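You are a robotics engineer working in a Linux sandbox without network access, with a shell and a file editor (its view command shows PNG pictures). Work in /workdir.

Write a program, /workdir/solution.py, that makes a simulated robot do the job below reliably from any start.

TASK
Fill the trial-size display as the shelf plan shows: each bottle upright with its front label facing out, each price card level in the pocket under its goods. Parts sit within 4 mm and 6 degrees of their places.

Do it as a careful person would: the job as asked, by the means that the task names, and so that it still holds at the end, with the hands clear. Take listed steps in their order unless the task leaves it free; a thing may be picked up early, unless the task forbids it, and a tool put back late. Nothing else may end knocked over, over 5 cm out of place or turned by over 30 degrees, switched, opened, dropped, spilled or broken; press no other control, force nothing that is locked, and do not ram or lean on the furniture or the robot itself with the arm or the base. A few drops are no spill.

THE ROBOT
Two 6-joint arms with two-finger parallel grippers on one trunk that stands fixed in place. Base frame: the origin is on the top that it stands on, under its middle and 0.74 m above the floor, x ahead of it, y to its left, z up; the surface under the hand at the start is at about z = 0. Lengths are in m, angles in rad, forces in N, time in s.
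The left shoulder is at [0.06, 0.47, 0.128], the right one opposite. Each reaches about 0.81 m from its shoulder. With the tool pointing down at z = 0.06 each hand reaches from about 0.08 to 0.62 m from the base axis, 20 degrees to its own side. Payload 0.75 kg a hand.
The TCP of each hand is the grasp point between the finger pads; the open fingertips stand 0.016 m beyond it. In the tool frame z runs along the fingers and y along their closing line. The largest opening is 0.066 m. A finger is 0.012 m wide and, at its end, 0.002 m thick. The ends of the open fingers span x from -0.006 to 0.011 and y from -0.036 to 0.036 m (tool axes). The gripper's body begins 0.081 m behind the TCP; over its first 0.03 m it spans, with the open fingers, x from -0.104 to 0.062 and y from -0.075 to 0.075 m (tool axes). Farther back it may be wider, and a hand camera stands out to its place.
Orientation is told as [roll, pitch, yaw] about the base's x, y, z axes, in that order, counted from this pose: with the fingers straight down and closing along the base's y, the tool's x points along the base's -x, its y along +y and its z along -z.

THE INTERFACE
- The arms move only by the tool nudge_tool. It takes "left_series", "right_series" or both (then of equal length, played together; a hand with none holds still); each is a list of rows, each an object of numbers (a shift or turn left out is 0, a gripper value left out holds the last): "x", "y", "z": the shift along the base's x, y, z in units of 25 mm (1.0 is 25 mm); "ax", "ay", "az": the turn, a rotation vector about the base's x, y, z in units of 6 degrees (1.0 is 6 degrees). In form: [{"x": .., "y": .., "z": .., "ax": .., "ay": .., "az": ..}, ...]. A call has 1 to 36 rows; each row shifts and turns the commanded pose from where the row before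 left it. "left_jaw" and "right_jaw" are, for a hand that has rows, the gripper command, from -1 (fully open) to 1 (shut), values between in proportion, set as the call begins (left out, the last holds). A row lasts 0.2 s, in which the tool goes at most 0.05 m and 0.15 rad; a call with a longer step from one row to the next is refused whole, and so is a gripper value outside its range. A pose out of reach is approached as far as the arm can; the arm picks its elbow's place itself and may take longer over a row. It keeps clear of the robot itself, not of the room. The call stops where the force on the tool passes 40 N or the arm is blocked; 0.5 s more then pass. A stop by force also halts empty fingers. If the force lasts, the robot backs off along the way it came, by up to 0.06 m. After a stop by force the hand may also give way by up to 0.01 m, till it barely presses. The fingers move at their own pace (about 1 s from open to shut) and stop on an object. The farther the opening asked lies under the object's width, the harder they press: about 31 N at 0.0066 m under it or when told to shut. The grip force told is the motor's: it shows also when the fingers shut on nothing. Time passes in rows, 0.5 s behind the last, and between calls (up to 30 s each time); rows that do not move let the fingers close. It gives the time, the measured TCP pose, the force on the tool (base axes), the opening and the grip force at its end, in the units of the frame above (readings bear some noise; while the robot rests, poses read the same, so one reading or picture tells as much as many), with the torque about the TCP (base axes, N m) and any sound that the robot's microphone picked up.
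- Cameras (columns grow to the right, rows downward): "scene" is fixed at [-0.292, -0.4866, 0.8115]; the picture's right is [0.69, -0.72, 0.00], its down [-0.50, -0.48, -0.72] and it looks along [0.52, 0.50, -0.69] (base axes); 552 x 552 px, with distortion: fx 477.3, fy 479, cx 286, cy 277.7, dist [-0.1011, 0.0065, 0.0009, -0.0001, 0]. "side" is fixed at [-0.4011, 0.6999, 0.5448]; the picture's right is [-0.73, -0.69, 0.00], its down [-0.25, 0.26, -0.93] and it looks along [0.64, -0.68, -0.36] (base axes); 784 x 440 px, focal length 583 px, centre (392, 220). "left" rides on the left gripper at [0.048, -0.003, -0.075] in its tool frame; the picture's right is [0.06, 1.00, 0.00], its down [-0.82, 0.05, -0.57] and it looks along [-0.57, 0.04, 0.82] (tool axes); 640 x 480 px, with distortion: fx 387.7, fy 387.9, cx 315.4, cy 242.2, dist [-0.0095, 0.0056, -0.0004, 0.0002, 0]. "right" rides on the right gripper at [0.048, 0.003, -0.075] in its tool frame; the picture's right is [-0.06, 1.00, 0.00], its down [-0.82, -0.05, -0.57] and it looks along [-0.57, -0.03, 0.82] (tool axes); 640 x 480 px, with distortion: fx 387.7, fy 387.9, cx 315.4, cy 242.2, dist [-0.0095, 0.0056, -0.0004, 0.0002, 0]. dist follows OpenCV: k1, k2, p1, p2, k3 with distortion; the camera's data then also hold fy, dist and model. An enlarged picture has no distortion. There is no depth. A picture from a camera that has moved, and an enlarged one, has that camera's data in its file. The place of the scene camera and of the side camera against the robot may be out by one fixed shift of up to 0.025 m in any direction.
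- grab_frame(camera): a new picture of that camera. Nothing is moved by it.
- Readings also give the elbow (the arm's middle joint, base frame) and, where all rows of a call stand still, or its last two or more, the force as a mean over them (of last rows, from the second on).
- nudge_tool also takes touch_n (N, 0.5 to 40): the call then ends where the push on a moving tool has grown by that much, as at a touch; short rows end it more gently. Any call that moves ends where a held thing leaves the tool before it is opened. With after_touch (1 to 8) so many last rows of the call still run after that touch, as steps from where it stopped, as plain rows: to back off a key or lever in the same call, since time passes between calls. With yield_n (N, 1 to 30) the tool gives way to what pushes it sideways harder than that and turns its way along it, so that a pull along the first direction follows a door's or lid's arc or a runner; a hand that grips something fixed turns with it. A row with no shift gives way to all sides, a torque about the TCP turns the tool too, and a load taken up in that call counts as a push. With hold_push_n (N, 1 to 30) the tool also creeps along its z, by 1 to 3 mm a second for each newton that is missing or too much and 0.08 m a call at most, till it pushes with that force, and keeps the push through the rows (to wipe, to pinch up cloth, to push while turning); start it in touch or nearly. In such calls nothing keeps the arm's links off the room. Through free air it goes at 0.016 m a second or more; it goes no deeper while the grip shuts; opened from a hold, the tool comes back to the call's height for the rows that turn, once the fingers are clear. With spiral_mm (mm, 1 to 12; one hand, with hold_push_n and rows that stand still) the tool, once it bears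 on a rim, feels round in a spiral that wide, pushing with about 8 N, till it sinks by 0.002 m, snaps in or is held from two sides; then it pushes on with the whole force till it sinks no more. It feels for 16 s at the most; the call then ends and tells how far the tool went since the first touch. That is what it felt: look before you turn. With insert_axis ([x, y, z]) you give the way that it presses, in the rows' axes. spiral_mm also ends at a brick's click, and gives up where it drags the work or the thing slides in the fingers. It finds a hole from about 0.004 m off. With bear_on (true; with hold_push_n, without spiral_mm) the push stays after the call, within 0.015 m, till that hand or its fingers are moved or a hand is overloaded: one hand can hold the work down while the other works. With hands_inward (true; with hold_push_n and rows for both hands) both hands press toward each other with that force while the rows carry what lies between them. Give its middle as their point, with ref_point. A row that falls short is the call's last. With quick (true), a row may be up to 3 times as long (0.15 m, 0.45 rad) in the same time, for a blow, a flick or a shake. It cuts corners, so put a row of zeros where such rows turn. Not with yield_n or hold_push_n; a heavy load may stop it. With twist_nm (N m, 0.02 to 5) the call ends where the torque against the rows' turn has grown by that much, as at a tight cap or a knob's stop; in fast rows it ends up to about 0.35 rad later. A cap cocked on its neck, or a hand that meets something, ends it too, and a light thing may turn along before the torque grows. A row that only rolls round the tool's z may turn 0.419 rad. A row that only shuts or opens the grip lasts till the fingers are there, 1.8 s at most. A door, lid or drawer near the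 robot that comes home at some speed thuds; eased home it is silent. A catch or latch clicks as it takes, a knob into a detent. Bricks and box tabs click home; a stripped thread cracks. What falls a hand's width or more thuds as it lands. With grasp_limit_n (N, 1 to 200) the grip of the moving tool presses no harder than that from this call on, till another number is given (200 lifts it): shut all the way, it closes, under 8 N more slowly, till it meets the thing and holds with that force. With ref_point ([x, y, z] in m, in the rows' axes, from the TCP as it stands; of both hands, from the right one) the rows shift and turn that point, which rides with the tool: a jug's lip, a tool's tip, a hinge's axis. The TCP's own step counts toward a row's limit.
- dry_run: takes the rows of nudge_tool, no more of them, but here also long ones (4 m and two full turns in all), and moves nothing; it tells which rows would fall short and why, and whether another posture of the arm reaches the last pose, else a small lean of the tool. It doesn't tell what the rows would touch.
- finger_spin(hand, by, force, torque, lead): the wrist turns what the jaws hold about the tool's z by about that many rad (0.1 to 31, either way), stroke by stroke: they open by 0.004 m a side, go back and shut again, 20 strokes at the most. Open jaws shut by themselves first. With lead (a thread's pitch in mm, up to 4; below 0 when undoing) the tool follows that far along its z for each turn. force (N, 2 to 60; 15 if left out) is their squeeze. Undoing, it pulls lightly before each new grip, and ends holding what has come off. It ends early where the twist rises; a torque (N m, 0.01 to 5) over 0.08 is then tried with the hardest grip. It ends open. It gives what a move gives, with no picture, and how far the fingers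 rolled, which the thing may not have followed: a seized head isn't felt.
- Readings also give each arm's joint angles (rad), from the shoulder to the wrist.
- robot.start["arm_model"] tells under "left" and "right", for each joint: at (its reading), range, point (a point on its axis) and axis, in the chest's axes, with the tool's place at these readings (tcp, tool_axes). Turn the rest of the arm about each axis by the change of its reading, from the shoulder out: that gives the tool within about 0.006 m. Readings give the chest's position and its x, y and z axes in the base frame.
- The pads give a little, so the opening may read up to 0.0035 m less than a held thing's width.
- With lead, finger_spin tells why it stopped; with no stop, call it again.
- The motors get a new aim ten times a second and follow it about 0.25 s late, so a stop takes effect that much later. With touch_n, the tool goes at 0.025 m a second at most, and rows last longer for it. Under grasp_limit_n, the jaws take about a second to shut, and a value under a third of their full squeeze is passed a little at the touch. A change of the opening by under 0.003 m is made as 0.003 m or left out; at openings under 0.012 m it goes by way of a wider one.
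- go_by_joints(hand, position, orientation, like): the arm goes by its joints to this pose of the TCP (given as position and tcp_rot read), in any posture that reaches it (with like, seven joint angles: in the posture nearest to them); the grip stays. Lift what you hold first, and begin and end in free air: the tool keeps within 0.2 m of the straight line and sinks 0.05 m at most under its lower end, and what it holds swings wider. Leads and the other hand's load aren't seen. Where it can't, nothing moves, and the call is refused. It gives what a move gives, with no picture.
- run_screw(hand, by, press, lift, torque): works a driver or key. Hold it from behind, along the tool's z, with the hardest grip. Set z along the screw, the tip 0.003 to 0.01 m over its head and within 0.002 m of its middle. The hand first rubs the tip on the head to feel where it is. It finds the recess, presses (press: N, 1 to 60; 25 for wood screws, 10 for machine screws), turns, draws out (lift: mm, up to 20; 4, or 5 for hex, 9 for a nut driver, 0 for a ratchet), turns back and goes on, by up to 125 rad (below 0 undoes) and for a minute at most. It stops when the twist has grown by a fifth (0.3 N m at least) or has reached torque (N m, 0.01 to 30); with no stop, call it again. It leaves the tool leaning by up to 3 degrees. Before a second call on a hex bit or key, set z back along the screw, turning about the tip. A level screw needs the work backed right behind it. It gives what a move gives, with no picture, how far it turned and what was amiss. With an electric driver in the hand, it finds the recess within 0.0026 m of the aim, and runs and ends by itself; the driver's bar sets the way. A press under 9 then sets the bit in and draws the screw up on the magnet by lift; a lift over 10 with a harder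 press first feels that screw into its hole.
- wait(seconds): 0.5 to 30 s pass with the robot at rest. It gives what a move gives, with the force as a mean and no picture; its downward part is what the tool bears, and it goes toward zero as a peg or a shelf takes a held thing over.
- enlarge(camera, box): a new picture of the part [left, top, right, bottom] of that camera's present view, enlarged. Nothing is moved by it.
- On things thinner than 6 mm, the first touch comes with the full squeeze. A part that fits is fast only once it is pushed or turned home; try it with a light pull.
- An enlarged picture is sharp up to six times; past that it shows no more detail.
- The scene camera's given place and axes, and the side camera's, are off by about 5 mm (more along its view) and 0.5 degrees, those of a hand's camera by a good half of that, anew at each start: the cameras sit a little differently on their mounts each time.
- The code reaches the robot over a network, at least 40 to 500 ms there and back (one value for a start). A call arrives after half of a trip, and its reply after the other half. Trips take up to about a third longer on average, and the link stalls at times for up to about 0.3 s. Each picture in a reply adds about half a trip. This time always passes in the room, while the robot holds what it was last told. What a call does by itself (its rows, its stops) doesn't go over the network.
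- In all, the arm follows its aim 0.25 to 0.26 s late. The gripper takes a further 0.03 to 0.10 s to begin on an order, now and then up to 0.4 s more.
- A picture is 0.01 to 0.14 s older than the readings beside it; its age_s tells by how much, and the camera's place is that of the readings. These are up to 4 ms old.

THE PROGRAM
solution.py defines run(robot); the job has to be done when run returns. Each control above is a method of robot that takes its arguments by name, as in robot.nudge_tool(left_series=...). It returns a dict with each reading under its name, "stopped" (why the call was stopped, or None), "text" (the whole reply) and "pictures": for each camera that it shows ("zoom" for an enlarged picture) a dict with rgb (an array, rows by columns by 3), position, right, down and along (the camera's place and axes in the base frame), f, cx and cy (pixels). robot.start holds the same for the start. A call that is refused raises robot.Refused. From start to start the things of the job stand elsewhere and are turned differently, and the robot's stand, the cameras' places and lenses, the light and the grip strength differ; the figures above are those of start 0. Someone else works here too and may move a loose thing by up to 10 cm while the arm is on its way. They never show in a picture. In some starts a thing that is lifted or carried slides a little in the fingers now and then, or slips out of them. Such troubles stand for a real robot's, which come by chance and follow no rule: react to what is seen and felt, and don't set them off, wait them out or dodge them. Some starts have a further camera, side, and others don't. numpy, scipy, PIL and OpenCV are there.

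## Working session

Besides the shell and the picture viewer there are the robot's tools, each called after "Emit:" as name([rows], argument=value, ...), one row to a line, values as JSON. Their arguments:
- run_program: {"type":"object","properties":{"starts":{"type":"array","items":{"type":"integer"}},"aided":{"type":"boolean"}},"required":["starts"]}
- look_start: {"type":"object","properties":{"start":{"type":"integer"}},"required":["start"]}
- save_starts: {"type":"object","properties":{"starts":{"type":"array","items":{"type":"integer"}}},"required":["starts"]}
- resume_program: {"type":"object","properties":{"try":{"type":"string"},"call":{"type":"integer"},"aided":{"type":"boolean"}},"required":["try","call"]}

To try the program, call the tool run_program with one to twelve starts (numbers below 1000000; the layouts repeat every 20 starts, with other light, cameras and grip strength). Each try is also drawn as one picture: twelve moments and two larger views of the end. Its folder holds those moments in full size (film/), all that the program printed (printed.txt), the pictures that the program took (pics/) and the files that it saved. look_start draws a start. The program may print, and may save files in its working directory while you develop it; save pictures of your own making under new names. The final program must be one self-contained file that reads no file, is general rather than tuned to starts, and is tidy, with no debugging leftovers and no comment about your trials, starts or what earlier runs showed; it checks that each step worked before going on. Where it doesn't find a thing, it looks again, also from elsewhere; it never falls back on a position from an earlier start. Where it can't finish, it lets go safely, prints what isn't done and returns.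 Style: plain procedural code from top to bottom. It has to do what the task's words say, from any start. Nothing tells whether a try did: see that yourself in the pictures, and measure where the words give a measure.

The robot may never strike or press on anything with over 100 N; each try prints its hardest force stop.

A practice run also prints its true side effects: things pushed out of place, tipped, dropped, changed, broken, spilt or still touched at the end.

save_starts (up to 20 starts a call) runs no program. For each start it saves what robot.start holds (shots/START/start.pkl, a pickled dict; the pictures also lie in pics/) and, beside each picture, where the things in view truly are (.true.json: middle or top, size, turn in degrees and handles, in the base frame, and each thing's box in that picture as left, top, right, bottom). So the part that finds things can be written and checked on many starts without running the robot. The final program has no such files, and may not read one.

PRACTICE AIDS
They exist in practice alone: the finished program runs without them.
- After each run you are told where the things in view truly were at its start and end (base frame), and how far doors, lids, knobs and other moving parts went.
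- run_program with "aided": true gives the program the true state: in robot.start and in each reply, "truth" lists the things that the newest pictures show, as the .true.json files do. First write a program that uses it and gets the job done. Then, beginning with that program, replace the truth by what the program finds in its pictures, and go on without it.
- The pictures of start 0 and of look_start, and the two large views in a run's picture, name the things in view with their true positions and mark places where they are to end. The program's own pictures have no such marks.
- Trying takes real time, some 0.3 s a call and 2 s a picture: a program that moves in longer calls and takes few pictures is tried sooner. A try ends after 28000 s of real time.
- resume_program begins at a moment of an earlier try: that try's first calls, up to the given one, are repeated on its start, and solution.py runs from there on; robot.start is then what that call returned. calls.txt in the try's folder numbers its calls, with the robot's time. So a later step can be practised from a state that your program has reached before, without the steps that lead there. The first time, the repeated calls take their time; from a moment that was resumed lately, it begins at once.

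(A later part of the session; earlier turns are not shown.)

```bash
cd /workdir && cat src/e_motion.py src/f_looking.py
```

```text
# ---------------------------------------------------------------- keeping clear

def chain(start, end, radii):
    """Balls of these radii (mm), evenly spread from start to end."""
    points = np.moveaxis(np.linspace(start, end, len(radii)), 0, -2)
    return np.concatenate([points, np.broadcast_to(np.array(radii)[:, None] * MM, points.shape[:-1] + (1,))], -1)


def moved_balls(T, balls):
    points = apply(T, balls[:, :3])
    return np.concatenate([points, np.broadcast_to(balls[:, 3:], points.shape[:-1] + (1,))], -1)


HAND_BALLS = np.vstack([balls_at(grid([-4, 19], np.linspace(-58, 58, 6), [-97]), 20),
                        balls_at([(-80, 0, -108), (-45, 0, -110), (50, 0, -84), (0, 0, -140)], [34, 28, 16, 38])])
ROBOT_BALLS = np.vstack([chain((0, 0, .02), (-.005, 0, .08), [58, 45]), chain((-.015, 0, .13), (-.14, 0, .63), [30] * 12),
                         *[chain(shoulder * [1, 1, -.2], shoulder, [115, 70, 60]) for shoulder in SHOULDERS.values()]])


def hand_balls(gap):
    fingers = [(x, side * (gap / 2 / MM + y), z, radius) for side in (-1, 1)
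               for x, y, z, radius in ((4, 1.5, 11, 5.5), (5, 2.5, 1, 8), (5, 4, -14, 11), (6, 7, -34, 15), (7, 11, -60, 20))]
    return np.vstack([np.array(fingers) * MM, HAND_BALLS])


def arm_balls(arm, q, gap):
    elbow, wrist, _ = elbow_and_wrist(arm.name, q + arm.errors[:6])
    links = chain(wrist + arm.errors[6:9], elbow + arm.errors[6:9], [48, 45, 38, 32, 35, 45, 68])
    return np.concatenate([moved_balls(true_tool(arm, q), hand_balls(gap)), links], -2)


def robot_balls(arms):
    return np.vstack([ROBOT_BALLS] + [arm_balls(arm, arm.q, arm.gap) for arm in arms] + [
        chain(SHOULDERS[arm.name], elbow_and_wrist(arm.name, arm.q)[0], [35] * 7) for arm in arms])


def room_around(balls, boxes, others):
    """For each set of balls, its least distance from the top, from the boxes and from the other balls."""
    frames, corners = boxes
    flat = balls.reshape(-1, 4).astype(np.float32)
    nearest = flat[:, 2].copy()
    for frame, (low, high) in zip(frames.astype(np.float32), corners.astype(np.float32)):
        local = frame[:3, :3] @ flat[:, :3].T + frame[:3, 3:]
        outside = np.maximum(np.maximum(low[:, None] - local, local - high[:, None]), 0)
        nearest = np.minimum(nearest, np.sqrt((outside * outside).sum(0)))
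    squares = (flat[:, :3] ** 2).sum(1)[:, None] - 2 * flat[:, :3] @ others[:, :3].T + (others[:, :3] ** 2).sum(1)
    nearest = np.minimum(nearest, (np.sqrt(abs(squares)) - others[:, 3]).min(1))
    return (nearest - flat[:, 3]).reshape(balls.shape[:-1]).min(-1)


def solids(world, but=None):
    return [thing for thing in world.fixtures + world.parts if thing is not but]


def obstacles(world, but=None):
    return box_set(solids(world, but) + world.no_go)


def clearance(world, arm, q):
    """How much room the arm and what it holds would have at each of these joint readings."""
    balls = arm_balls(arm, q, arm.gap)
    if arm.held:
        balls = np.concatenate([balls, moved_balls(true_tool(arm, q) @ arm.grip, arm.held.model.balls)], -2)
    return room_around(balls, obstacles(world, arm.held), robot_balls([other_arm(world, arm)]))


def other_arm(world, arm):
    return world.arms[world.arms[0] is arm]


def play(q):
    """How far the joints are from the ends of their ranges."""
    return np.minimum(q - JOINT_RANGES[:, 0], JOINT_RANGES[:, 1] - q).min(-1)


def joint_line(start, end):
    return np.linspace(start, end, int(length((end - start) * LEVERS) / .012) + 3)


def route(world, arm, goal):
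    """Joint readings that lead clear of everything from where the arm is to goal, as roomily as can be found."""
    ends = np.array([arm.q, goal])
    room = np.minimum(clearance(world, arm, ends), MARGIN) - 2 * MM

    def free(q):
        needed = (room + widening * length((q[:, None] - ends) * LEVERS)).min(1)
        return clearance(world, arm, q) >= np.minimum(needed, margin)

    for margin, widening, count, scatter in ((MARGIN, .15, 120, .04), (MARGIN, .1, 400, .08), (.8 * MARGIN, .04, 900, .12),
                                             (.5 * MARGIN, .02, 1200, .08), (.3 * MARGIN, 0, 1500, .14)):
        if free(joint_line(*ends)).all():
            return [goal]
        between = true_tool(arm, ends[0] + np.clip(rng.uniform(-.3, 1.3, (count, 1)), 0, 1) * (goal - ends[0]))
        between = nudged(between, (rng.normal(size=(count, 6)) * [.7, .7, .7, 1, 1, 2] + [0, 0, 1.2, 0, 0, 0]) * scatter)
        above = [raised(true_tool(arm, end), np.arange(.02, .2, .02)) for end in ends]
        nodes = readings_for(arm, np.vstack([*above, between]))
        nodes = nodes[play(nodes) > 0]
        nodes = np.vstack([ends, nodes[free(nodes)]])
        costs = (length((nodes[:, None] - nodes) * LEVERS) + .06) ** 1.3
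        tested = {}
        for _ in range(200):
            distances, previous = dijkstra(costs, indices=1, return_predecessors=True)
            if distances[0] > 100:
                break
            way = [0]
            while way[-1] != 1:
                way.append(previous[way[-1]])
            for a, b in zip(way, way[1:]):
                if (a, b) not in tested:
                    tested[a, b] = free(joint_line(nodes[a], nodes[b])).all()
                if not tested[a, b]:
                    costs[a, b] = costs[b, a] = 1000
                    break
            else:
                return nodes[way[1:]]
    raise Trouble('no free way for the %s arm' % arm.name)


# ---------------------------------------------------------------- moving

def command(world, arm, rows, **options):
    reply = world.robot.nudge_tool(**{arm.name + '_series': rows}, **options)
    for each in world.arms:
        each.q, each.gap = joints_for(each.name, read_tool(reply, each.name)), reply[each.name + '_finger_gap']
        if each.held:
            each.held.T = true_tool(each, each.q) @ each.grip
    if reply['stopped'] or any('out of reach' in key for key in reply):
        arm.aim, arm.sag = read_tool(reply, arm.name), USUAL_SAG
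        raise Trouble('the %s arm stopped: %s' % (arm.name, reply['stopped'] or 'out of reach'))


def drive(world, arm, path, speed):
    """Ease the arm along these closely spaced joint readings, leading each joint by its sag and its friction."""
    tools = tool_for(arm.name, path)
    steps = offset(tools[1:], tools[:-1])
    marks = np.r_[0, np.cumsum(np.maximum(length(steps[:, :3]) / .032, length(steps[:, 3:]) / .1))]
    order = np.arange(int(marks[-1] / speed) + 3)
    shares = np.cumsum(np.minimum(np.minimum(order + 1, len(order) - order), 3))
    q, slack, aims, rows = arm.q, 0, [], []
    for mark in shares / shares[-1] * marks[-1]:
        last, q = q, np.array([np.interp(mark, marks, joint) for joint in path.T])
        slack = np.clip(slack + (q - last) / .002, -1, 1)
        aims.append(q + arm.sag + FRICTION * slack)
    for aim in tool_for(arm.name, np.array(aims + aims[-1:] * 3 + [q + arm.sag])):
        step, arm.aim = offset(aim, arm.aim), aim
        parts = int(max(length(step[:3]) / .048, length(step[3:]) / .14)) + 1
        rows += [dict(zip(('x', 'y', 'z', 'ax', 'ay', 'az'), map(float, step / parts / ROW_UNITS)))] * parts
    for first in range(0, len(rows), 36):
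        command(world, arm, rows[first:first + 36])
    arm.sag = np.clip(arm.sag + (q - arm.q) * np.clip(marks[-1] / 3, .55, .9), -.06, .06)


def travel(world, arm, T):
    for q in route(world, arm, readings_for(arm, T)):
        path = np.linspace(arm.q, q, 40)
        drive(world, arm, path, np.clip(clearance(world, arm, path).min() / .035, .3, .7 if arm.held else .9))


def glide(world, arm, T, speed=.25):
    """Move the tool in a straight line."""
    now = true_tool(arm, arm.q)
    path = readings_for(arm, nudged(now, np.outer(np.linspace(0, 1, 12), offset(T, now))))
    if play(path[-1]) < min(-.12, play(arm.q)):
        raise Trouble('out of the %s arm\'s reach' % arm.name)
    drive(world, arm, path, speed)


def settle(world, arm, T, within=.8 * MM):
    """Bring the tool to this pose, and correct what the soft joints leave over."""
    for _ in range(6):
        miss = offset(T, true_tool(arm, arm.q))
        if max(length(miss[:3]), .1 * length(miss[3:])) < within:
            break
        glide(world, arm, T)


def set_fingers(world, arm, gap):
    command(world, arm, [{}] * 3, **{arm.name + '_jaw': float(1 - 2 * gap / OPEN)})


# ---------------------------------------------------------------- looking

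def make_camera(picture, arm):
    view = make_view(picture)
    bend = picture['dist'][0] if picture.get('dist') is not None else 0
    return Record(T=view.T, focal=view.focal, centre=view.centre, free=view.free, bend=bend, arm=arm,
                  told_mount=arm and arm.mount, covariance=spread(2, 2, .4, .4) if arm else spread(25, 25, 1, 1))


def blank_view(world, name, T=None):
    """What this camera would have in view from T, or from where it is."""
    camera = world.cameras[name]
    arm = camera.arm
    if T is None:
        T = true_camera(arm, arm.q) if arm else camera.T
    view = Record(name=name, T=T, focal=camera.focal, centre=camera.centre, free=camera.free.copy(), covariance=camera.covariance,
                  balls=robot_balls([each for each in world.arms if each is not arm]))
    if arm:
        mask_fingers(view, arm)
    return view


def take(world, name, middle=None, radius=0):
    """A new picture from this camera, enlarged to the ball round middle if that is given."""
    camera, blank = world.cameras[name], blank_view(world, name)
    size, arm, share = np.array(camera.free.shape[::-1]), camera.arm, 1
    if middle is not None:
        local = (middle - blank.T[:3, 3]) @ blank.T[:3, :3]
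        flat = local[:2] / max(local[2], .01)
        share = max(2 * radius * camera.focal[0] / max(local[2], .01) / size.min(), 1 / 6)
    if share < .8:
        centre = flat * max(1 + camera.bend * flat @ flat, .8) * camera.focal + camera.centre
        corner = np.clip(centre - share * size / 2, 0, size - share * size)
        reply = world.robot.enlarge(camera=name, box=[int(edge) for edge in np.r_[corner, corner + share * size]])
    else:
        reply = world.robot.grab_frame(camera=name)
    view = make_view(reply['pictures']['zoom' if share < .8 else name])
    if arm:
        view.q = arm.q = joints_for(name, view.T @ inverse(camera.told_mount))
        mask_fingers(view, arm)
    view.name, view.balls, view.covariance = name, blank.balls, camera.covariance
    view.T = true_camera(arm, arm.q) if arm else camera.T
    return view


def vantage(world, arm, targets):
    """A tool pose from which this arm's camera has a good view of these points (rows of point and normal)."""
    points, normals, count = targets[:, :3], targets[:, 3:6], 4000
    eyes = rng.uniform((-.08, -.2, .13), (.55, .6, .42), (count, 3)) * [1, arm.side, 1]
    rays = points.mean(0) - eyes
    axes = pointing(np.arctan2(rays[:, 1], rays[:, 0]) + rng.normal(0, .08, count),
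                    np.arccos(-unit(rays)[:, 2]) - rng.uniform(18, 45, count) * DEG)
    q = readings_for(arm, pose(eyes - axes @ arm.mount[:3, 3], axes))
    q = q[(play(q) > .08) & (length(rays) > .17)]
    q = q[clearance(world, arm, q) > MARGIN + 12 * MM]
    if not len(q):
        raise Trouble('the %s arm has nowhere to look from' % arm.name)
    cameras = true_camera(arm, q)
    rays = cameras[:, None, :3, 3] - points
    worth = np.clip((unit(rays) * normals).sum(-1), 0, .8) / np.sqrt(length(rays) + .1)
    view, boxes, best = blank_view(world, arm.name), box_set(solids(world)), (-1, 0)
    for k in np.argsort(-worth.sum(1))[:200]:
        view.T = cameras[k]
        lifted = points + 7 * MM * unit(rays[k])
        best = max(best, (worth[k] @ in_sight(view, lifted, boxes) / (1 + .1 * length((q[k] - arm.q) * LEVERS)), k))
    return true_tool(arm, q[best[1]])


def parking(arm):
    return pose((.14, arm.side * .5, .33), pointing(-1.1 * arm.side, .15))


def park(world, arm):
    if length(offset(true_tool(arm, arm.q), parking(arm))[:3]) > .04:
        travel(world, arm, parking(arm))


def learn(world, view):
    """Take a camera pose that was measured against the display into the calibration."""
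    camera = world.cameras[view.name]
    if camera.arm:
        camera.arm.sightings.append((view.q, view.T, view.covariance))
        calibrate(camera.arm)
    else:
        camera.T, camera.covariance = view.T, view.covariance + spread(.5, .5, .05, .05)


def find_display(display, views):
    seeds = standing(np.arange(.15, .6, .02), np.arange(-.4, .4, .02), np.arange(-30, 31, 6) * DEG)
    display.T = search(colour_judge(display.model.spots, views), seeds, 3, .06, spread(12, 0, 0, 3))[0][0]


def survey(world):
    """Look the top over from above with every camera, find the display, and calibrate on it."""
    display = world.display
    for arm in world.arms:
        travel(world, arm, parking(arm))
    views = [take(world, name) for name in world.cameras]
    find_display(display, views)
    for arm in world.arms:
        for x, y, z, azimuth, pitch in LOOKOUTS:
            travel(world, arm, pose((x, display.T[1, 3] + arm.side * y, z), pointing(arm.side * azimuth, pitch)))
            views.append(take(world, arm.name))
        park(world, arm)
        own = [view for view in views if view.name == arm.name]
        find_mount(arm, own)
        for view in own:
            view.T = true_camera(arm, view.q)
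    find_display(display, views)
    guesses, weights = [], []
    for view in views:
        told = view.T
        view.sure = search_camera(view, display, []) > .42
        guesses.append(offset(told @ inverse(view.T) @ display.T, display.T))
        weights.append([1, 1, 1, 1, 1, 1 if world.cameras[view.name].arm else 30])
    for view, guess in zip(views, guesses):
        view.sure &= length((guess - np.median(guesses, 0))[:2]) < .07
    sure = [view.sure for view in views]
    if sum(sure) < 3:
        raise Trouble('the display is not to be found')
    rough = display.T
    display.T = nudged(rough, np.average(np.array(guesses)[sure], 0, np.array(weights)[sure]) * [1, 1, 0, 0, 0, 1])
    for view in compress(views, sure):
        view.T = display.T @ inverse(rough) @ view.T
        learn(world, view)
        view.covariance = view.covariance + spread(.5, .5, .05, .05)
    for view in views:
        if not view.sure:
            camera = world.cameras[view.name]
            view.T, view.covariance = true_camera(camera.arm, view.q) if camera.arm else camera.T, 4 * camera.covariance
    return views
```

```bash
cd /workdir && cat src/g_parts.py src/h_job.py
```

```text
# ---------------------------------------------------------------- finding and measuring the parts

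def is_card(part):
    return part.sort == 'card'


def middle_of(part):
    return apply(part.T, part.model.middle)[0]


def surface_of(thing, count=36):
    """Rows of point, normal and colour, spread over the thing, in the base frame."""
    rows = thing.model.spots[::len(thing.model.spots) // count + 1]
    return np.hstack([apply(thing.T, rows[:, :3]), rows[:, 3:6] @ thing.T[:3, :3].T, rows[:, 6:]])


def shown(rows, view, boxes):
    """Which of these rows of point and normal face the camera and are in its sight."""
    return ((unit(view.T[:3, 3] - rows[:, :3]) * rows[:, 3:6]).sum(1) > .2) & in_sight(view, rows[:, :3], boxes)


def colour_score(thing, views, boxes):
    """How well the pictures have the thing's colours where it should show."""
    rows = surface_of(thing, 200)
    values = np.concatenate([look_up(colour_maps(view)[0], seen[:, 6].astype(int), apply(inverse(view.T), seen[:, :3]), view)
                             for view in views for seen in [rows[shown(rows, view, boxes)]]])
    return values.sum() / (np.count_nonzero(values) + 8)


def front_out(bottle, views, boxes):
    """How surely a bottle's front label is on the side where its pose has it; below 0 for the other way round."""
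    evidence, axis = 0, bottle.T[:3, 2]
    for view in views:
        for sign, (band, field) in zip((1, -1), bottle.model.bands):
            band, field = apply(bottle.T, band), apply(bottle.T, field)
            ray = view.T[:3, 3] - band.mean(0)
            normals = unit(np.cross(np.gradient(band.reshape(4, -1, 3), axis=1).reshape(-1, 3), axis))
            facing = normals @ unit(ray) * np.sign(((band - middle_of(bottle)) * normals).sum(1))
            seen = (facing > .3) & in_sight(view, band, boxes) & in_sight(view, field, boxes)
            if seen.sum() > 7:
                dark, light = [sample(view.rgb, project(view, points[None, seen])).mean() for points in (band, field)]
                sharpness = min(view.focal[0] / length(ray) * facing[seen].mean() / 700, 1)
                evidence += sign * seen.mean() * sharpness * np.clip((.7 - dark / (light + 1)) / .2, -1, 1)
    return evidence


def refit(world, part, views, start, expected, covariance):
    """A stand-in for the part, fitted to the pictures from the pose start on, and scored by how well it suits them."""
    others = solids(world, part)
    boxes = box_set(others)
    for view in views:
        colour_maps(view)
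    found = Record(model=part.model, T=start, views=[Record(**vars(view)) for view in views])
    fit([found], found.views, [(found, expected, covariance)] + [(view, view.T, view.covariance) for view in found.views],
        (5, 3, 2, 1.3, .8), others)
    found.colours = colour_score(found, found.views, boxes)
    found.front = 0 if is_card(part) else front_out(found, found.views, boxes)
    found.score = .5 * quality(found) / part.model.crisp + .5 * found.colours + .1 * np.tanh(found.front)
    if not is_card(part) and not has_room(world, part, found.T[None])[0]:
        found.score = 0
    return found


def has_room(world, part, poses):
    """In which of these poses the bottle would not be inside something else."""
    core = balls_at([(0, 0, 25), (0, 0, 80)], 0)
    return room_around(moved_balls(poses, core), obstacles(world, part), ROBOT_BALLS) > 11 * MM


def at_rest(part, T):
    """How far a part at rest may be from the pose T in which it was roughly found."""
    return spread(3, 2, 2, 1.5) if is_card(part) else spread(8, .7, .5, 12) if T[2, 2] > .97 else spread(8, 2, 15, 10)


def best_of(findings):
    return max(findings, key=lambda found: found.score, default=Record(score=0))


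def hunt(world, bottle, views, seeds, scatter):
    """The most convincing pose of the bottle that the pictures offer near these seeds."""
    best = best_of([])
    for T, colours in search(colour_judge(bottle.model.spots, views), seeds[has_room(world, bottle, seeds)], 6, .04, scatter):
        if colours > max(best.score - .6, 0):
            starts = [T, T @ pose(axes=about(2, np.pi))]
            best = best_of([best] + [refit(world, bottle, views, start, start, at_rest(bottle, start)) for start in starts])
    return best


def lying(part, x, y):
    """Poses in which the bottle lies on the top with its middle on this grid."""
    depth, width, _ = part.model.boxes[0, 1]
    rolls = np.arange(0, 180, 45) * DEG if width - depth < MM else [0]
    rests = [pose(depth * UP, about(1, np.pi / 2) @ about(2, roll)) @ pose(-part.model.middle[0]) for roll in rolls]
    return np.vstack([standing(x, y, np.arange(0, 360, 20) * DEG) @ rest for rest in rests])


def find_bottle(world, bottle, views, near=None):
    """Look for the bottle, standing or lying, all over the top or round near."""
    low, high = ((.03, -.56), (.63, .6)) if near is None else (near[:2] - .14, near[:2] + .14)
    x, y = [np.arange(a, b, .012) for a, b in zip(low, high)]
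    found = hunt(world, bottle, views, standing(x, y, np.arange(0, 180, 30) * DEG), spread(7, 0, 0, 12))
    if found.score < PLAIN:
        found = best_of([found, hunt(world, bottle, views, lying(bottle, x[::2], y[::2]), spread(10, 0, 0, 8))])
    return found


def refit_widely(world, part, views, expected, covariance, tries=5):
    """The best of several fits that start at and round the expected pose."""
    steps = rng.multivariate_normal(np.zeros(6), covariance, tries) * (np.arange(tries) > 0)[:, None]
    return best_of([refit(world, part, views, start, expected, covariance) for start in nudged(expected, steps)])


CONVINCING, PLAIN = .5, .7


def set_right(world, view):
    """Correct the view's pose by the display, if enough of that shows in it."""
    display, told, covariance = world.display, view.T, view.covariance
    fit([display], [view], [(view, told, covariance)], [3, 2, 1.3, .8, .5], solids(world))
    if display.support[0, 0] > 300 and quality(display) < .45:
        view.T = told
        search_camera(view, display, solids(world))
        fit([display], [view], [(view, view.T, 4 * covariance)], [.8, .5], solids(world))
    if display.support[0, 1] < 40 or quality(display) < .45:
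        view.T, view.covariance = told, covariance
    elif display.support[0, 1] > 120 and world.cameras[view.name].arm:
        learn(world, view)
    view.covariance = view.covariance + spread(.25, .25, .03, .03)
    return view


def look_at(world, arm, targets, radius=.2):
    """A picture of these points from a good place for this arm's camera."""
    park(world, other_arm(world, arm))
    travel(world, arm, vantage(world, arm, targets))
    return set_right(world, take(world, arm.name, targets[:, :3].mean(0), radius))


def kinds_by_colour(world, patches, views):
    """Which kind of goods each of four patches (pose, spots) stands for by its colour; None if that isn't clear."""
    boxes = box_set([part for part in world.parts if not is_card(part)] + [world.display])
    suits = np.array([[colour_score(Record(T=T, model=Record(spots=np.c_[rows[:, :6], [COLOURS.index(spec.colour)] * len(rows)])), views, boxes)
                       for spec in BOTTLES.values()] for T, rows in patches])
    second, best = sorted(permutations(range(4)), key=lambda order: suits[range(4), order].sum())[-2:]
    clear = suits[range(4), best].sum() - suits[range(4), second].sum() > .4
    return [list(BOTTLES)[k] for k in best] if clear else None


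def find_fixture(model, views, x, scatter):
    seeds = standing(x, np.arange(-.4, .45, .015), np.arange(-30, 31, 3) * DEG)
    return Record(model=model, T=search(colour_judge(model.spots, views), seeds, 3, .05, scatter)[0][0])


def find_bottles(world, views):
    missing = [Record(name=kind + ' bottle', kind=kind, sort='bottle', model=bottle_model(spec)) for kind, spec in BOTTLES.items() for _ in range(2)]
    for attempt in range(6):
        for bottle in missing:
            found = find_bottle(world, bottle, views)
            if found.score > CONVINCING:
                bottle.T = found.T
                world.parts.append(bottle)
        missing = [bottle for bottle in missing if not hasattr(bottle, 'T')]
        if not missing:
            break
        for arm in world.arms:
            patch = grid((.15, .45, .3)[attempt % 3] + np.array([-.07, 0, .07]), world.display.T[1, 3] + arm.side * np.arange(.2, .4, .06), [.06])
            views.append(look_at(world, arm, np.c_[patch, np.tile(UP, (len(patch), 1))], 1))


def find_cards(world):
    slots = world.rail.T @ pose(world.rail.model.slots)
    cards = [Record(sort='card', model=card_model(spec), T=T) for spec, T in zip(BOTTLES.values(), slots)]
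    views = []
    for attempt in range(3):
        for arm, pair in zip(world.arms[::(-1) ** attempt], (cards[:2], cards[2:])):
            faces = np.vstack([surface_of(card) for card in pair])
            views.append(look_at(world, arm, faces[faces[:, 2] > .03], .11))
        found = [refit_widely(world, card, views, card.T, at_rest(card, card.T)) for card in cards]
        kinds = kinds_by_colour(world, [(each.T, each.model.patch) for each in found], views)
        if kinds and min(map(quality, found)) > .3:
            break
    for kind, each in zip(kinds or [], found):
        if quality(each) > .25:
            world.parts.append(Record(name=kind + ' card', kind=kind, sort='card', model=card_model(BOTTLES[kind]), T=each.T))


def read_plan(world, views):
    """Work out each part's place from the order of the bottles drawn on the plan."""
    board = world.board
    drawings = [(board.T, spots(on_board(lane + np.array([0, 12, 24]), [92, 97, 102, 160, 166]), board.model.normal, 'pale'))
                for lane in board.model.lanes]
    kinds = kinds_by_colour(world, drawings, views)
    for arm in world.arms:
        kinds = kinds or kinds_by_colour(world, drawings, [look_at(world, arm, surface_of(board), .25)])
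    if not kinds:
        raise Trouble('the shelf plan cannot be read')
    for kind, y in zip(kinds, (135, 45, -45, -135)):
        for row, (sort, x, z) in enumerate((('card', -72.7, 11.3), ('bottle', 43.9, 71.2), ('bottle', -24.1, 41))):
            world.places.append(Record(sort=sort, kind=kind, row=row, T=world.display.T @ pose(np.array([x, y, z]) * MM), part=None, tries=0))


def find_things(world, views):
    world.board = find_fixture(board_model(), views, np.arange(.3, .65, .015), spread(10, 0, 0, 3))
    world.rail = find_fixture(rail_model(), views, np.arange(.05, .5, .008), spread(8, 0, 0, 1.5))
    fit([world.rail], views, [(world.rail, world.rail.T, spread(15, .5, .1, 2))], (8, 5, 3, 2, 1.3), [world.display])
    world.fixtures = [world.display, world.board, world.rail]
    world.no_go = [Record(T=world.display.T, model=Record(boxes=np.array(NO_GO) * MM))]
    find_bottles(world, views)
    find_cards(world)
    read_plan(world, views)
    sides = [part.T[1, 3] for part in world.parts]
    world.span = min(sides), max(sides)


# Round the display, in mm: its clear pockets, the wall behind it and the strip on the right where other work stands.
NO_GO = [[(-77, -180, 0), (-68, 180, 41)], [(320, -900, 0), (600, 900, 900)], [(-500, -900, 0), (500, -405, 100)]]


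# ---------------------------------------------------------------- choosing moves

HOVER = 45 * MM


def grasp_costs(world, arm, part, T):
    """How awkward each of the part's grasps is for this arm with the part at T; inf where it cannot be taken."""
    grasps = part.model.grasps
    tools = T @ grasps
    q = readings_for(arm, tools)
    spare = np.minimum(play(q), play(readings_for(arm, raised(tools, HOVER + 10 * MM))))
    possible = (spare > 0) & (abs(tools[:, 2, 1]) < .15) & (tools[:, 2, 2] < -.45)
    costs = np.full(len(grasps), np.inf)
    if possible.any():
        balls = arm_balls(arm, q[possible], part.model.opening)
        balls[:, 10:, 3] += 6 * MM
        balls[:, :4, 3] -= 4 * MM
        room = room_around(balls, obstacles(world, part), ROBOT_BALLS)
        pitch = np.arctan2(-tools[possible, 2, 0], -tools[possible, 2, 2])
        costs[possible] = np.where(room > 3 * MM, .008 / room, np.inf) + .12 / (spare[possible] + .06) + ((pitch - .05) / .45) ** 2
    return costs


def best_carry(world, part, starts, target):
    """The best way to carry the part to target, given each arm's costs of grasping it where it starts."""
    carries = []
    for arm, start in zip(world.arms, starts):
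        costs = start + grasp_costs(world, arm, part, target) if np.isfinite(start).any() else start
        carries.append(Record(cost=costs.min(), arm=arm, part=part, grasp=part.model.grasps[costs.argmin()], target=target))
    return min(carries, key=lambda carry: carry.cost)


def free_spots(world, part):
    """Poses, in random order, in which the bottle could stand on the top with room round it."""
    spots = standing(np.arange(.09, .56, .015), np.arange(*world.span, .015), [0])
    spots = spots[room_around(moved_balls(spots, balls_at([(0, 0, 66)], 0)), obstacles(world, part), ROBOT_BALLS) > 65 * MM]
    spots = spots[np.argsort(rng.random(len(spots)) * (.02 + abs(spots[:, 1, 3])) ** 2)]
    return spots @ pose(axes=about(2, rng.integers(24, size=len(spots)) * 15 * DEG))


def plan(world, part, target, away_from=None):
    """The next carry that brings the part to target: straight there, or to a spot where it is taken anew.

    With away_from, the part is only put aside, clear of these points.
    """
    starts = [grasp_costs(world, arm, part, part.T) for arm in world.arms]
    best = best_carry(world, part, starts, target) if away_from is None else Record(cost=np.inf)
    if best.cost > EASY and not is_card(part) and np.isfinite(starts).any():
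        spots = free_spots(world, part)
        if away_from is not None:
            spots = spots[length(spots[:, None, :3, 3] - away_from).min(1) > .17]
        for spot in np.vstack([spots[:90], spots[90::len(spots) // 30 + 1]]):
            carry = best_carry(world, part, starts, spot)
            if carry.cost < best.cost:
                onward = best_carry(world, part, [grasp_costs(world, arm, part, spot) for arm in world.arms], target).cost
                carry.cost += 2 + min(onward, 40 + 50 * abs(spot[1, 3]))
                best = min(best, carry, key=lambda each: each.cost)
    return best if np.isfinite(best.cost) else None


EASY = 5


def miss(part, place):
    """How far the part is from the place, in shares of what is allowed."""
    middle = part.model.boxes[:, :, 2].max() / 2
    step = offset(part.T @ pose(middle * UP), place.T @ pose(middle * UP))
    return max(length(step[:3]) / (4 * MM), length(step[3:]) / (6 * DEG))


def suited(world, place):
    """The parts that could go to this place, the nearest first."""
    taken = [other.part for other in world.places if other is not place]
    parts = [part for part in world.parts if (part.sort, part.kind) == (place.sort, place.kind) and not any(part is one for one in taken)]
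    return sorted(parts, key=lambda part: length(part.T[:3, 3] - place.T[:3, 3]))


def choose(world, places):
    """The next carry and the place that it serves: cards go in first, then the back row, then the front row."""
    cards = [place for place in places if place.sort == 'card' and suited(world, place)]
    for place in cards:
        carry = plan(world, suited(world, place)[0], place.T)
        if carry and (carry.cost < 2 * EASY or place.tries):
            return carry, place
    if cards:
        points = np.array([thing.T[:3, 3] for place in cards for thing in (place, suited(world, place)[0])])
        loose = [part for part in world.parts if not is_card(part) and not any(place.part is part for place in world.places)]
        for part in sorted(loose, key=lambda part: length(part.T[:3, 3] - points).min()):
            if length(part.T[:3, 3] - points).min() < .16:
                lane = [place for place in world.places if (place.sort, place.kind) == (part.sort, part.kind)]
                if lane[0].part is None:
                    carry = plan(world, part, lane[0].T)
                else:
                    carry = plan(world, part, lane[1].T, points)
                if carry:
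                    return carry, lane[0] if lane[0].part is None else cards[0]
        return None, cards[0]
    place = min(places, key=lambda place: (place.row, place.part is None, place.tries))
    carries = [plan(world, part, place.T) for part in ([place.part] if place.part else suited(world, place))]
    return min(filter(None, carries), key=lambda carry: carry.cost, default=None), place


# ---------------------------------------------------------------- carrying

def check_grip(arm):
    thickness = arm.held.model.thickness
    if not thickness - 5 * MM < arm.gap < thickness + 5 * MM:
        raise Trouble('the %s is not in the fingers as it should be' % arm.held.name)


def pick(world, arm, part, grasp):
    expected = part.T
    park(world, other_arm(world, arm))
    set_fingers(world, arm, OPEN)
    travel(world, arm, raised(part.T @ grasp, HOVER))
    settle(world, arm, raised(part.T @ grasp, HOVER), 3 * MM)
    tool = measure(world, part, arm) @ grasp
    step = offset(part.T, expected)
    if length(step[:3]) > 15 * MM or length(step[3:]) > 15 * DEG:
        raise Trouble('the %s is not where it was' % part.name)
    set_fingers(world, arm, part.model.opening)
    settle(world, arm, raised(tool, 25 * MM), 2 * MM)
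    settle(world, arm, raised(tool, 3 * MM), 2 * MM)
    settle(world, arm, tool)
    set_fingers(world, arm, 0)
    arm.held, arm.grip = part, inverse(true_tool(arm, arm.q)) @ tool @ inverse(grasp)
    check_grip(arm)
    glide(world, arm, raised(tool, part.model.lift))
    check_grip(arm)


def put(world, arm, target):
    part = arm.held
    travel(world, arm, raised(target, part.model.lift) @ inverse(arm.grip))
    for height in (part.model.lift, part.model.lift - 15 * MM):
        check_grip(arm)
        settle(world, arm, raised(target, height) @ inverse(arm.grip))
        seen = measure(world, part, arm)
        arm.grip = inverse(true_tool(arm, arm.q)) @ seen
    for height in (height, height - 8 * MM, 3 * MM):
        settle(world, arm, raised(target, height) @ inverse(arm.grip))
    glide(world, arm, raised(target, -1 * MM) @ inverse(arm.grip), .1)
    part.T = target
    let_go(world, arm)
    measure(world, part, arm)


def let_go(world, arm):
    part, arm.held = arm.held, None
    set_fingers(world, arm, part.model.opening)
    glide(world, arm, raised(true_tool(arm, arm.q), HOVER))
    set_fingers(world, arm, OPEN)


def fill(world):
    while True:
        places = [place for place in world.places if place.tries < 6 and not (place.part and miss(place.part, place) < .6)]
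        if not places:
            break
        carry, place = choose(world, places)
        place.tries += 1
        if carry:
            try:
                pick(world, carry.arm, carry.part, carry.grasp)
                put(world, carry.arm, carry.target)
            except Trouble as trouble:
                print(trouble)
                if carry.arm.held:
                    let_go(world, carry.arm)
        for place in world.places:
            place.part = None
            place.part = next((part for part in suited(world, place) if miss(part, place) < 5), None)


def run(robot):
    start = robot.start
    world = Record(robot=robot, arms=[make_arm(start, name) for name in SHOULDERS], parts=[], missing=[], places=[],
                   display=Record(model=display_model(), T=pose()), fixtures=[],
                   no_go=[Record(T=pose(), model=Record(boxes=np.array([[(.1, -1, 0), (1, 1, .2)]])))])
    arms = {arm.name: arm for arm in world.arms}
    world.cameras = {name: make_camera(picture, arms.get(name)) for name, picture in start['pictures'].items()}
    views = survey(world)
    find_things(world, views)
    fill(world)
    for arm in world.arms:
        park(world, arm)
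```

```bash
cd /workdir && cat dev/dbg.py dev/aid.py dev/only_find.py dev/ed.py dev/lib.py dev/sheet.py; ls runs
```

```text
# ======== development hooks
import pickle, sys, time, traceback
LOG = []
DBG = Record(truth={}, n=0, t0=time.process_time(), time=0, out=open('log.txt', 'w'), tag='')
np.set_printoptions(linewidth=200, suppress=True, precision=1)
U6 = np.array([1e3] * 3 + [57.3] * 3)
def note(*a): print('%.0f' % DBG.time, *a, file=DBG.out, flush=True)
_print = print
def print(*a, **k):
    _print(*a, **k)
    if not k: note('PRINT', *a)
class Spy:
    def __init__(s, robot): s.robot, s.start = robot, robot.start; s.keep(robot.start)
    def keep(s, r):
        DBG.last = r; DBG.time = r.get('time', DBG.time); DBG.calls = getattr(DBG, 'calls', -1) + 1
        if r.get('pictures'): DBG.now = r.get('truth') or []
        for k in r:
            if 'sound' in k or 'heard' in k: note('SOUND', k, r[k])
        if r.get('stopped') or any('reach' in k for k in r): note('STOP call', DBG.calls, r.get('stopped'), [(k, r[k]) for k in r if 'reach' in k or 'force' in k])
    def __getattr__(s, name):
        def call(**k):
            r = getattr(s.robot, name)(**k); s.keep(r); return r
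        return call
_take = take
def take(world, name, middle=None, radius=0):
    v = _take(world, name, middle, radius); DBG.n += 1; v.n = DBG.n; v.truth = DBG.now; DBG.world = world
    cv2.imwrite('im%03d.jpg' % DBG.n, v.rgb[..., ::-1], [1, 95])
    LOG.append(dict(n=DBG.n, name=name, T=v.T, focal=v.focal, centre=v.centre, balls=v.balls, covariance=v.covariance, q=getattr(v, 'q', None), time=DBG.time,
                    free=np.packbits(v.free), truth=DBG.now, tag=DBG.tag, display=world.display.T, call=DBG.calls, view=v,
                    arms={a.name: dict(q=a.q, gap=a.gap, errors=a.errors, mount=a.mount, held=a.held and a.held.name) for a in world.arms},
                    parts=[(p.sort, p.kind, p.T) for p in world.parts], fixtures=[f.T for f in world.fixtures]))
    flush(30)
    return v
def flush(keep):
    for d in LOG[:len(LOG) - keep]:
        if 'view' in d: v = d.pop('view'); d.update(T1=v.T, cov1=v.covariance)
_settle = settle
def settle(world, arm, T, *a):
    c = DBG.calls; m0 = offset(true_tool(arm, arm.q), T) * U6; _settle(world, arm, T, *a)
    note('      settle', DBG.calls - c, m0, offset(true_tool(arm, arm.q), T) * U6, DBG.last.get(arm.name + '_contact_force'))
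_set_fingers = set_fingers
def set_fingers(world, arm, gap):
    _set_fingers(world, arm, gap); note('      fingers %.1f -> %.1f' % (gap * 1e3, arm.gap * 1e3), DBG.last[arm.name + '_gripper_force'])
_choose = choose
def choose(world, places):
    t = time.process_time(); c, p = _choose(world, places)
    if c:
        G = c.target @ c.grasp
        note('CARRY call', DBG.calls, c.part.name, c.arm.name, 'cost %.1f' % c.cost, c.part.T[:3, 3] * 1e3, '->', c.target[:3, 3] * 1e3, 'az %.0f pitch %.0f' % (heading(G) / DEG, np.arctan2(-G[2, 0], -G[2, 2]) / DEG), 'cpu %.1f' % (time.process_time() - t))
    else: note('NO CARRY', p.sort, p.kind, p.row)
    return c, p
_find_part = find_bottle
def find_bottle(world, part, views, near=None):
    t = time.process_time(); f = _find_part(world, part, views, near)
    note('  find', part.name, near is not None, describe(world, part, f, views), 'cpu %.1f' % (time.process_time() - t)); return f
_refit_widely = refit_widely
def refit_widely(world, part, views, expected, *a):
    f = _refit_widely(world, part, views, expected, *a)
    note('   fit', getattr(part, 'name', 'slot'), describe(world, part, f, views), 'moved', offset(f.T, expected) * U6, 'sd', np.sqrt(np.diag(f.covariance)) * U6, [(v.name[:2], int(a), int(b)) for v, (a, b) in zip(views, f.support)]); return f
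def describe(world, part, f, views):
    if not hasattr(f, 'T'): return 'nothing'
    s = 'im%d-%d score %.2f q %.2f col %.2f front %.1f at %s %.0f tilt %.0f' % (views[0].n, views[-1].n, f.score, quality(f), f.colours, f.front, f.T[:3, 3] * 1e3, heading(f.T) / DEG, np.arccos(min(f.T[2, 2], 1)) / DEG)
    if not hasattr(DBG, 'y0'):
        ys = [t['centre'][1] - dy for d in LOG[:12] for t in d['truth'] for k, dy in (('disinfectant price', .138), ('bathroom cleaner price', .046), ('floor cleaner price', -.046), ('toilet cleaner price', -.138)) if k in t['name']]
        if ys: DBG.y0 = np.median(ys)
    ts = [t for v in views for t in v.truth if getattr(part, 'kind', 'trial') in t['name'] and part.sort in t['name']]
    if ts and hasattr(DBG, 'y0'):
        F = world.display.T @ pose((-.3534, -DBG.y0, -.001)); mid = (inverse(F) @ f.T @ pose(part.model.middle[0]))
        t = min(ts, key=lambda t: length(mid[:3, 3] - t['centre']))
        s += ' | err %s yaw %.0f truetilt %d' % ((mid[:3, 3] - t['centre']) * 1e3, (heading(mid) / DEG - t['yaw'] - 90 + 180) % 360 - 180, t['tilt'])
    return s
_survey = survey
def survey(world):
    vs = _survey(world); note('survey', [(v.name, bool(v.sure)) for v in vs], world.display.T[:2, 3] * 1e3, '%.1f' % (heading(world.display.T) / DEG), [a.errors[:9] * 1e3 for a in world.arms]); return vs
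_run = run
def run(robot):
    try: _run(Spy(robot))
    except Exception: traceback.print_exc(file=sys.stdout)
    flush(0); pickle.dump(LOG, open('log.pkl', 'wb')); print('cpu %.0f' % (time.process_time() - DBG.t0), 'pics', DBG.n, 'calls', DBG.calls, 'time', DBG.time)


# ======== truth in place of perception
def t_pose(world, t):
    c = np.array(t['centre'], float); R = about(2, (t['yaw'] + 90) * DEG)
    if 'toilet cleaner bottle' in t['name']: pass
    return DBG.F @ pose(c - [0, 0, t['size'][2] / 2], R)
def find_things(world, views):
    T = {}
    for v in views:
        for t in v.truth:
            if 'trial' in t['name'] and ('bottle' in t['name'] or 'price card' in t['name']): T[t['name'], round(t['centre'][0], 2), round(t['centre'][1], 2)] = t
    y0 = [t['centre'][1] - .138 for t in T.values() if 'disinfectant price' in t['name']][0]
    DBG.F = world.display.T @ pose((-.3534, -y0, 0)); note('frame', offset(DBG.F, pose()) * U6, [v.sure for v in views])
    models = {k: bottle_model(s) for k, s in BOTTLES.items()}; card = card_model(); D = world.display.T
    for t in T.values():
        kind = [k for k in BOTTLES if k in t['name']][0]; sort = 'card' if 'card' in t['name'] else 'bottle'
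        world.parts.append(Record(name=t['name'], kind=kind, sort=sort, model=card if sort == 'card' else models[kind], T=t_pose(world, t)))
    ys = [p.T[1, 3] for p in world.parts]; world.span = (min(ys), max(ys))
    world.fixtures = [world.display, Record(model=board_model(), T=D @ pose((.085, 0, 0))),
                      Record(T=D, model=Record(boxes=np.array([[(-165, -190, 0), (-138, 190, 30)], [(320, -900, 0), (600, 900, 900)], [(-500, -900, 0), (500, -405, 100)], [(-76, -180, 0), (-68, 180, 41)]]) * MM))]
    for kind, y in zip(BOTTLES, (135, 45, -45, -135)):
        for sort, row, x, z in (('card', 0, -72.6, 11.3), ('bottle', 1, 43.9, 71.2), ('bottle', 2, -24.1, 41)):
            world.places.append(Record(sort=sort, kind=kind, row=row, T=D @ pose(np.array([x, y, z]) * MM), part=None, tries=0))
def measure(world, part, arm):
    DBG.tag = part.name + (' held' if arm.held else ' free'); mid = apply(part.T, np.array([[0, 0, .03 if is_card(part) else .07]]))[0]
    views = [take(world, arm.name)]
    near = length(part.T[:2, 3] - world.display.T[:2, 3]) < .17 and part.T[2, 3] > .009
    if near and (not arm.held or DBG.tag == getattr(DBG, 'prev', '')):
        other = other_arm(world, arm)
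        if arm.held:
            tg = np.array([[0, y, z, -1, 0, 0] for y in (-.03, 0, .03) for z in (.01, .04)]) if is_card(part) else part.model.spots[::3]
            tg = np.hstack([apply(part.T, tg[:, :3]), tg[:, 3:6] @ part.T[:3, :3].T])
            travel(world, other, vantage(world, other, tg))
        views += [take(world, n, mid - [0, 0, .02], .13) for n in world.cameras if n != arm.name]
    DBG.prev = DBG.tag
    ts = [t for v in views for t in v.truth if t['name'] == part.name]
    t = min(ts, key=lambda t: length(t_pose(world, t)[:3, 3] - part.T[:3, 3]))
    T = t_pose(world, t); v = views[0]; told = v.T
    fit([world.display], [v], [(v, told, spread(3, 3, .6, .6))], [3, 2, 1.3, .8], world.parts)
    note(' measure', v.n, DBG.tag, offset(T, part.T) * U6, 'tilt', t['tilt'], 'cam', offset(v.T, told) * U6, world.display.support[0])
    part.T = T
    if world.display.support[0, 1] > 100 and quality(world.display) > .45:
        learn(world, v); return true_camera(arm, arm.q) @ inverse(v.T) @ T
    return T


def fill(world):
    for p in world.parts: note(p.name, p.T[:3, 3] * 1e3, '%.0f' % (heading(p.T) / DEG))
    note([p.kind for p in world.places[::3]], [p.name for p in world.missing])
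def sub(f,a,b):
    f='/workdir/src/'+f; s=open(f).read(); assert s.count(a)>=1,(f,a); open(f,'w').write(s.replace(a,b,1))
def cut(f,a,b,new):
    "replace from a up to (not including) b; b None: to the end"
    f='/workdir/src/'+f; s=open(f).read(); i=s.index(a); j=len(s) if b is None else s.index(b,i+1); open(f,'w').write(s[:i]+new+s[j:])
import glob,pickle,sys
for _f in sorted(glob.glob('/workdir/src/?_*.py')): exec(compile(open(_f).read(),_f,'exec'))
np.set_printoptions(linewidth=200,suppress=True,precision=2)
from sheet import sheet
def kind_of(name): return [k for k in BOTTLES if k in name][0]
def truth_pose(t):
    return pose(np.array(t['centre'])-[0,0,t['size'][2]/2],about(2,(t['yaw']+90)*DEG))
def old_views(run):
    out=[]
    for d in pickle.load(open(run+'/log.pkl','rb')):
        if 'im' in d:
            v=make_view(dict(list(d['pictures'].values())[0],rgb=cv2.imread(f"{run}/im{d['im']:03d}.png")[...,::-1])); v.d=d; v.n=d['im']; v.name=d['cam']; v.T0=v.T.copy(); out.append(v)
    return out
def draw(v,things,others=None,k=2,box=None,gamma=.7):
    im=cv2.resize((255*(v.rgb[...,::-1]/255.)**gamma).astype(np.uint8),None,fx=k,fy=k,interpolation=cv2.INTER_CUBIC); U=[]
    for t in things:
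        e=edges_in_sight(t,v,things if others is None else others)
        if not len(e): continue
        f=candidates(v,e,.7*MM); ok=(f.clear*np.exp(-.5*(f.places/f.widths)**2)).max(1); U.append(f.pixels)
        for u,o in zip(f.pixels,ok): cv2.circle(im,tuple(int(a) for a in ((u+.5)*k-.5)*16),20,(0,255,0) if o>.4 else (0,0,255),-1,cv2.LINE_AA,4)
    if box and U:
        U=np.vstack(U)*k; c=(U.min(0)+U.max(0))/2; r=max((U.max(0)-U.min(0)).max()/2*1.15,60)
        im=cv2.getRectSubPix(im,(int(2*r),int(2*r)),tuple(map(float,c)))
    return im
PAL=np.array([(160,60,220),(0,140,230),(140,130,0),(0,0,0),(255,255,255),(0,255,255),(110,90,80),(0,160,0),(40,70,120),(0,0,220)],np.uint8)
def classes(v):
    m=colour_maps(v)[0].copy(); m[4]*=1.2; m[6]*=.8; m[8]*=.9; im=PAL[m.argmax(0)]; im[m.max(0)<.25]=(170,170,170); return im
D=display_model()
def load(run,ns=None):
    V={}
    for d in pickle.load(open(f'/workdir/runs/{run}/log.pkl','rb')):
        if ns is not None and d['n'] not in ns: continue
        rgb=cv2.imread(f"/workdir/runs/{run}/im{d['n']:03d}.jpg")[...,::-1]; T=d['T']
        v=make_view(dict(rgb=rgb,f=d['focal'][0],fy=d['focal'][1],cx=d['centre'][0],cy=d['centre'][1],position=T[:3,3],right=T[:3,0],down=T[:3,1],along=T[:3,2]))
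        v.arms={h:Record(name=h,side=1 if h=='left' else -1,**a) for h,a in d['arms'].items()}
        for k in ('n','name','balls','covariance','q','truth','tag','display','time','call','parts'): setattr(v,k,d[k])
        if v.name in v.arms: mask_fingers(v,v.arms[v.name])
        else: v.free=np.unpackbits(d['free'])[:v.free.size].reshape(v.free.shape)
        V[v.n]=v
    return V
def rectify(v,T,u,w,k=8):
    "u: y range (left to right as seen from the front), w: z range, plane x=0 of T"
    ys=np.arange(u[0],u[1],np.sign(u[1]-u[0])/k); zs=np.arange(w[1],w[0],-1/k); P=np.stack(np.broadcast_arrays(0,ys[None],zs[:,None]),-1)*MM
    im=sample(v.rgb,project(v,apply(T,P.reshape(-1,3))).reshape(len(zs),len(ys),2))[...,::-1]; im=(255*(im/255.)**.7).astype(np.uint8).copy()
    for i,y in enumerate(ys):
        if abs(y-round(y/5)*5)<.5/k: cv2.line(im,(i,0),(i,8),(0,0,255)); round(y)%10 or cv2.putText(im,str(round(y)),(i-10,20),0,.4,(0,0,255))
    for i,z in enumerate(zs):
        if abs(z-round(z/5)*5)<.5/k: cv2.line(im,(0,i),(8,i),(0,0,255)); cv2.putText(im,str(round(z)),(10,i+4),0,.4,(0,0,255))
    return im
def frame(v,y0): return v.display@pose((-.3534,-y0,0))
def true_of(v,name,y0,near=None):
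    ts=[t for t in v.truth if name in t['name']]
    Ts=[frame(v,y0)@truth_pose(t) for t in ts]
    return min(Ts,key=lambda T:0 if near is None else length(T[:3,3]-near)) if Ts else None
def reg(v,others=()):
    d=Record(model=D,T=v.display); fit([d],[v],[(v,v.T,spread(3,3,.6,.6))],[3,2,1.3,.8,.5],list(others)); return d
import cv2,sys,numpy as np
def sheet(files,cols,w,out='/workdir/v/a.png'):
    ims=[]
    for f in files:
        i=cv2.imread(f) if isinstance(f,str) else f
        i=cv2.resize(i,(w,int(w*i.shape[0]/i.shape[1])),interpolation=cv2.INTER_AREA)
        if isinstance(f,str): cv2.putText(i,f.split('/')[-1][:-4],(4,16),0,.55,(0,255,255),1)
        ims.append(i)
    h=max(i.shape[0] for i in ims); ims=[np.pad(i,((0,h-i.shape[0]),(0,0),(0,0))) for i in ims]
    while len(ims)%cols: ims.append(ims[0]*0)
    cv2.imwrite(out,np.vstack([np.hstack(ims[k:k+cols]) for k in range(0,len(ims),cols)]))
if __name__=='__main__': sheet(sys.argv[3:],int(sys.argv[1]),int(sys.argv[2]))
002_start5
003_start0
004_start1
005_start9
006_start2
006_start26
006_start4
007_start10
007_start18
007_start6
007_start8
008_start0
008_start1
009_start1
010_start1
010_start7
011_start20
011_start25
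011_start27
011_start37
012_start23
012_start32
012_start39
012_start40
012_start45
012_start57
```

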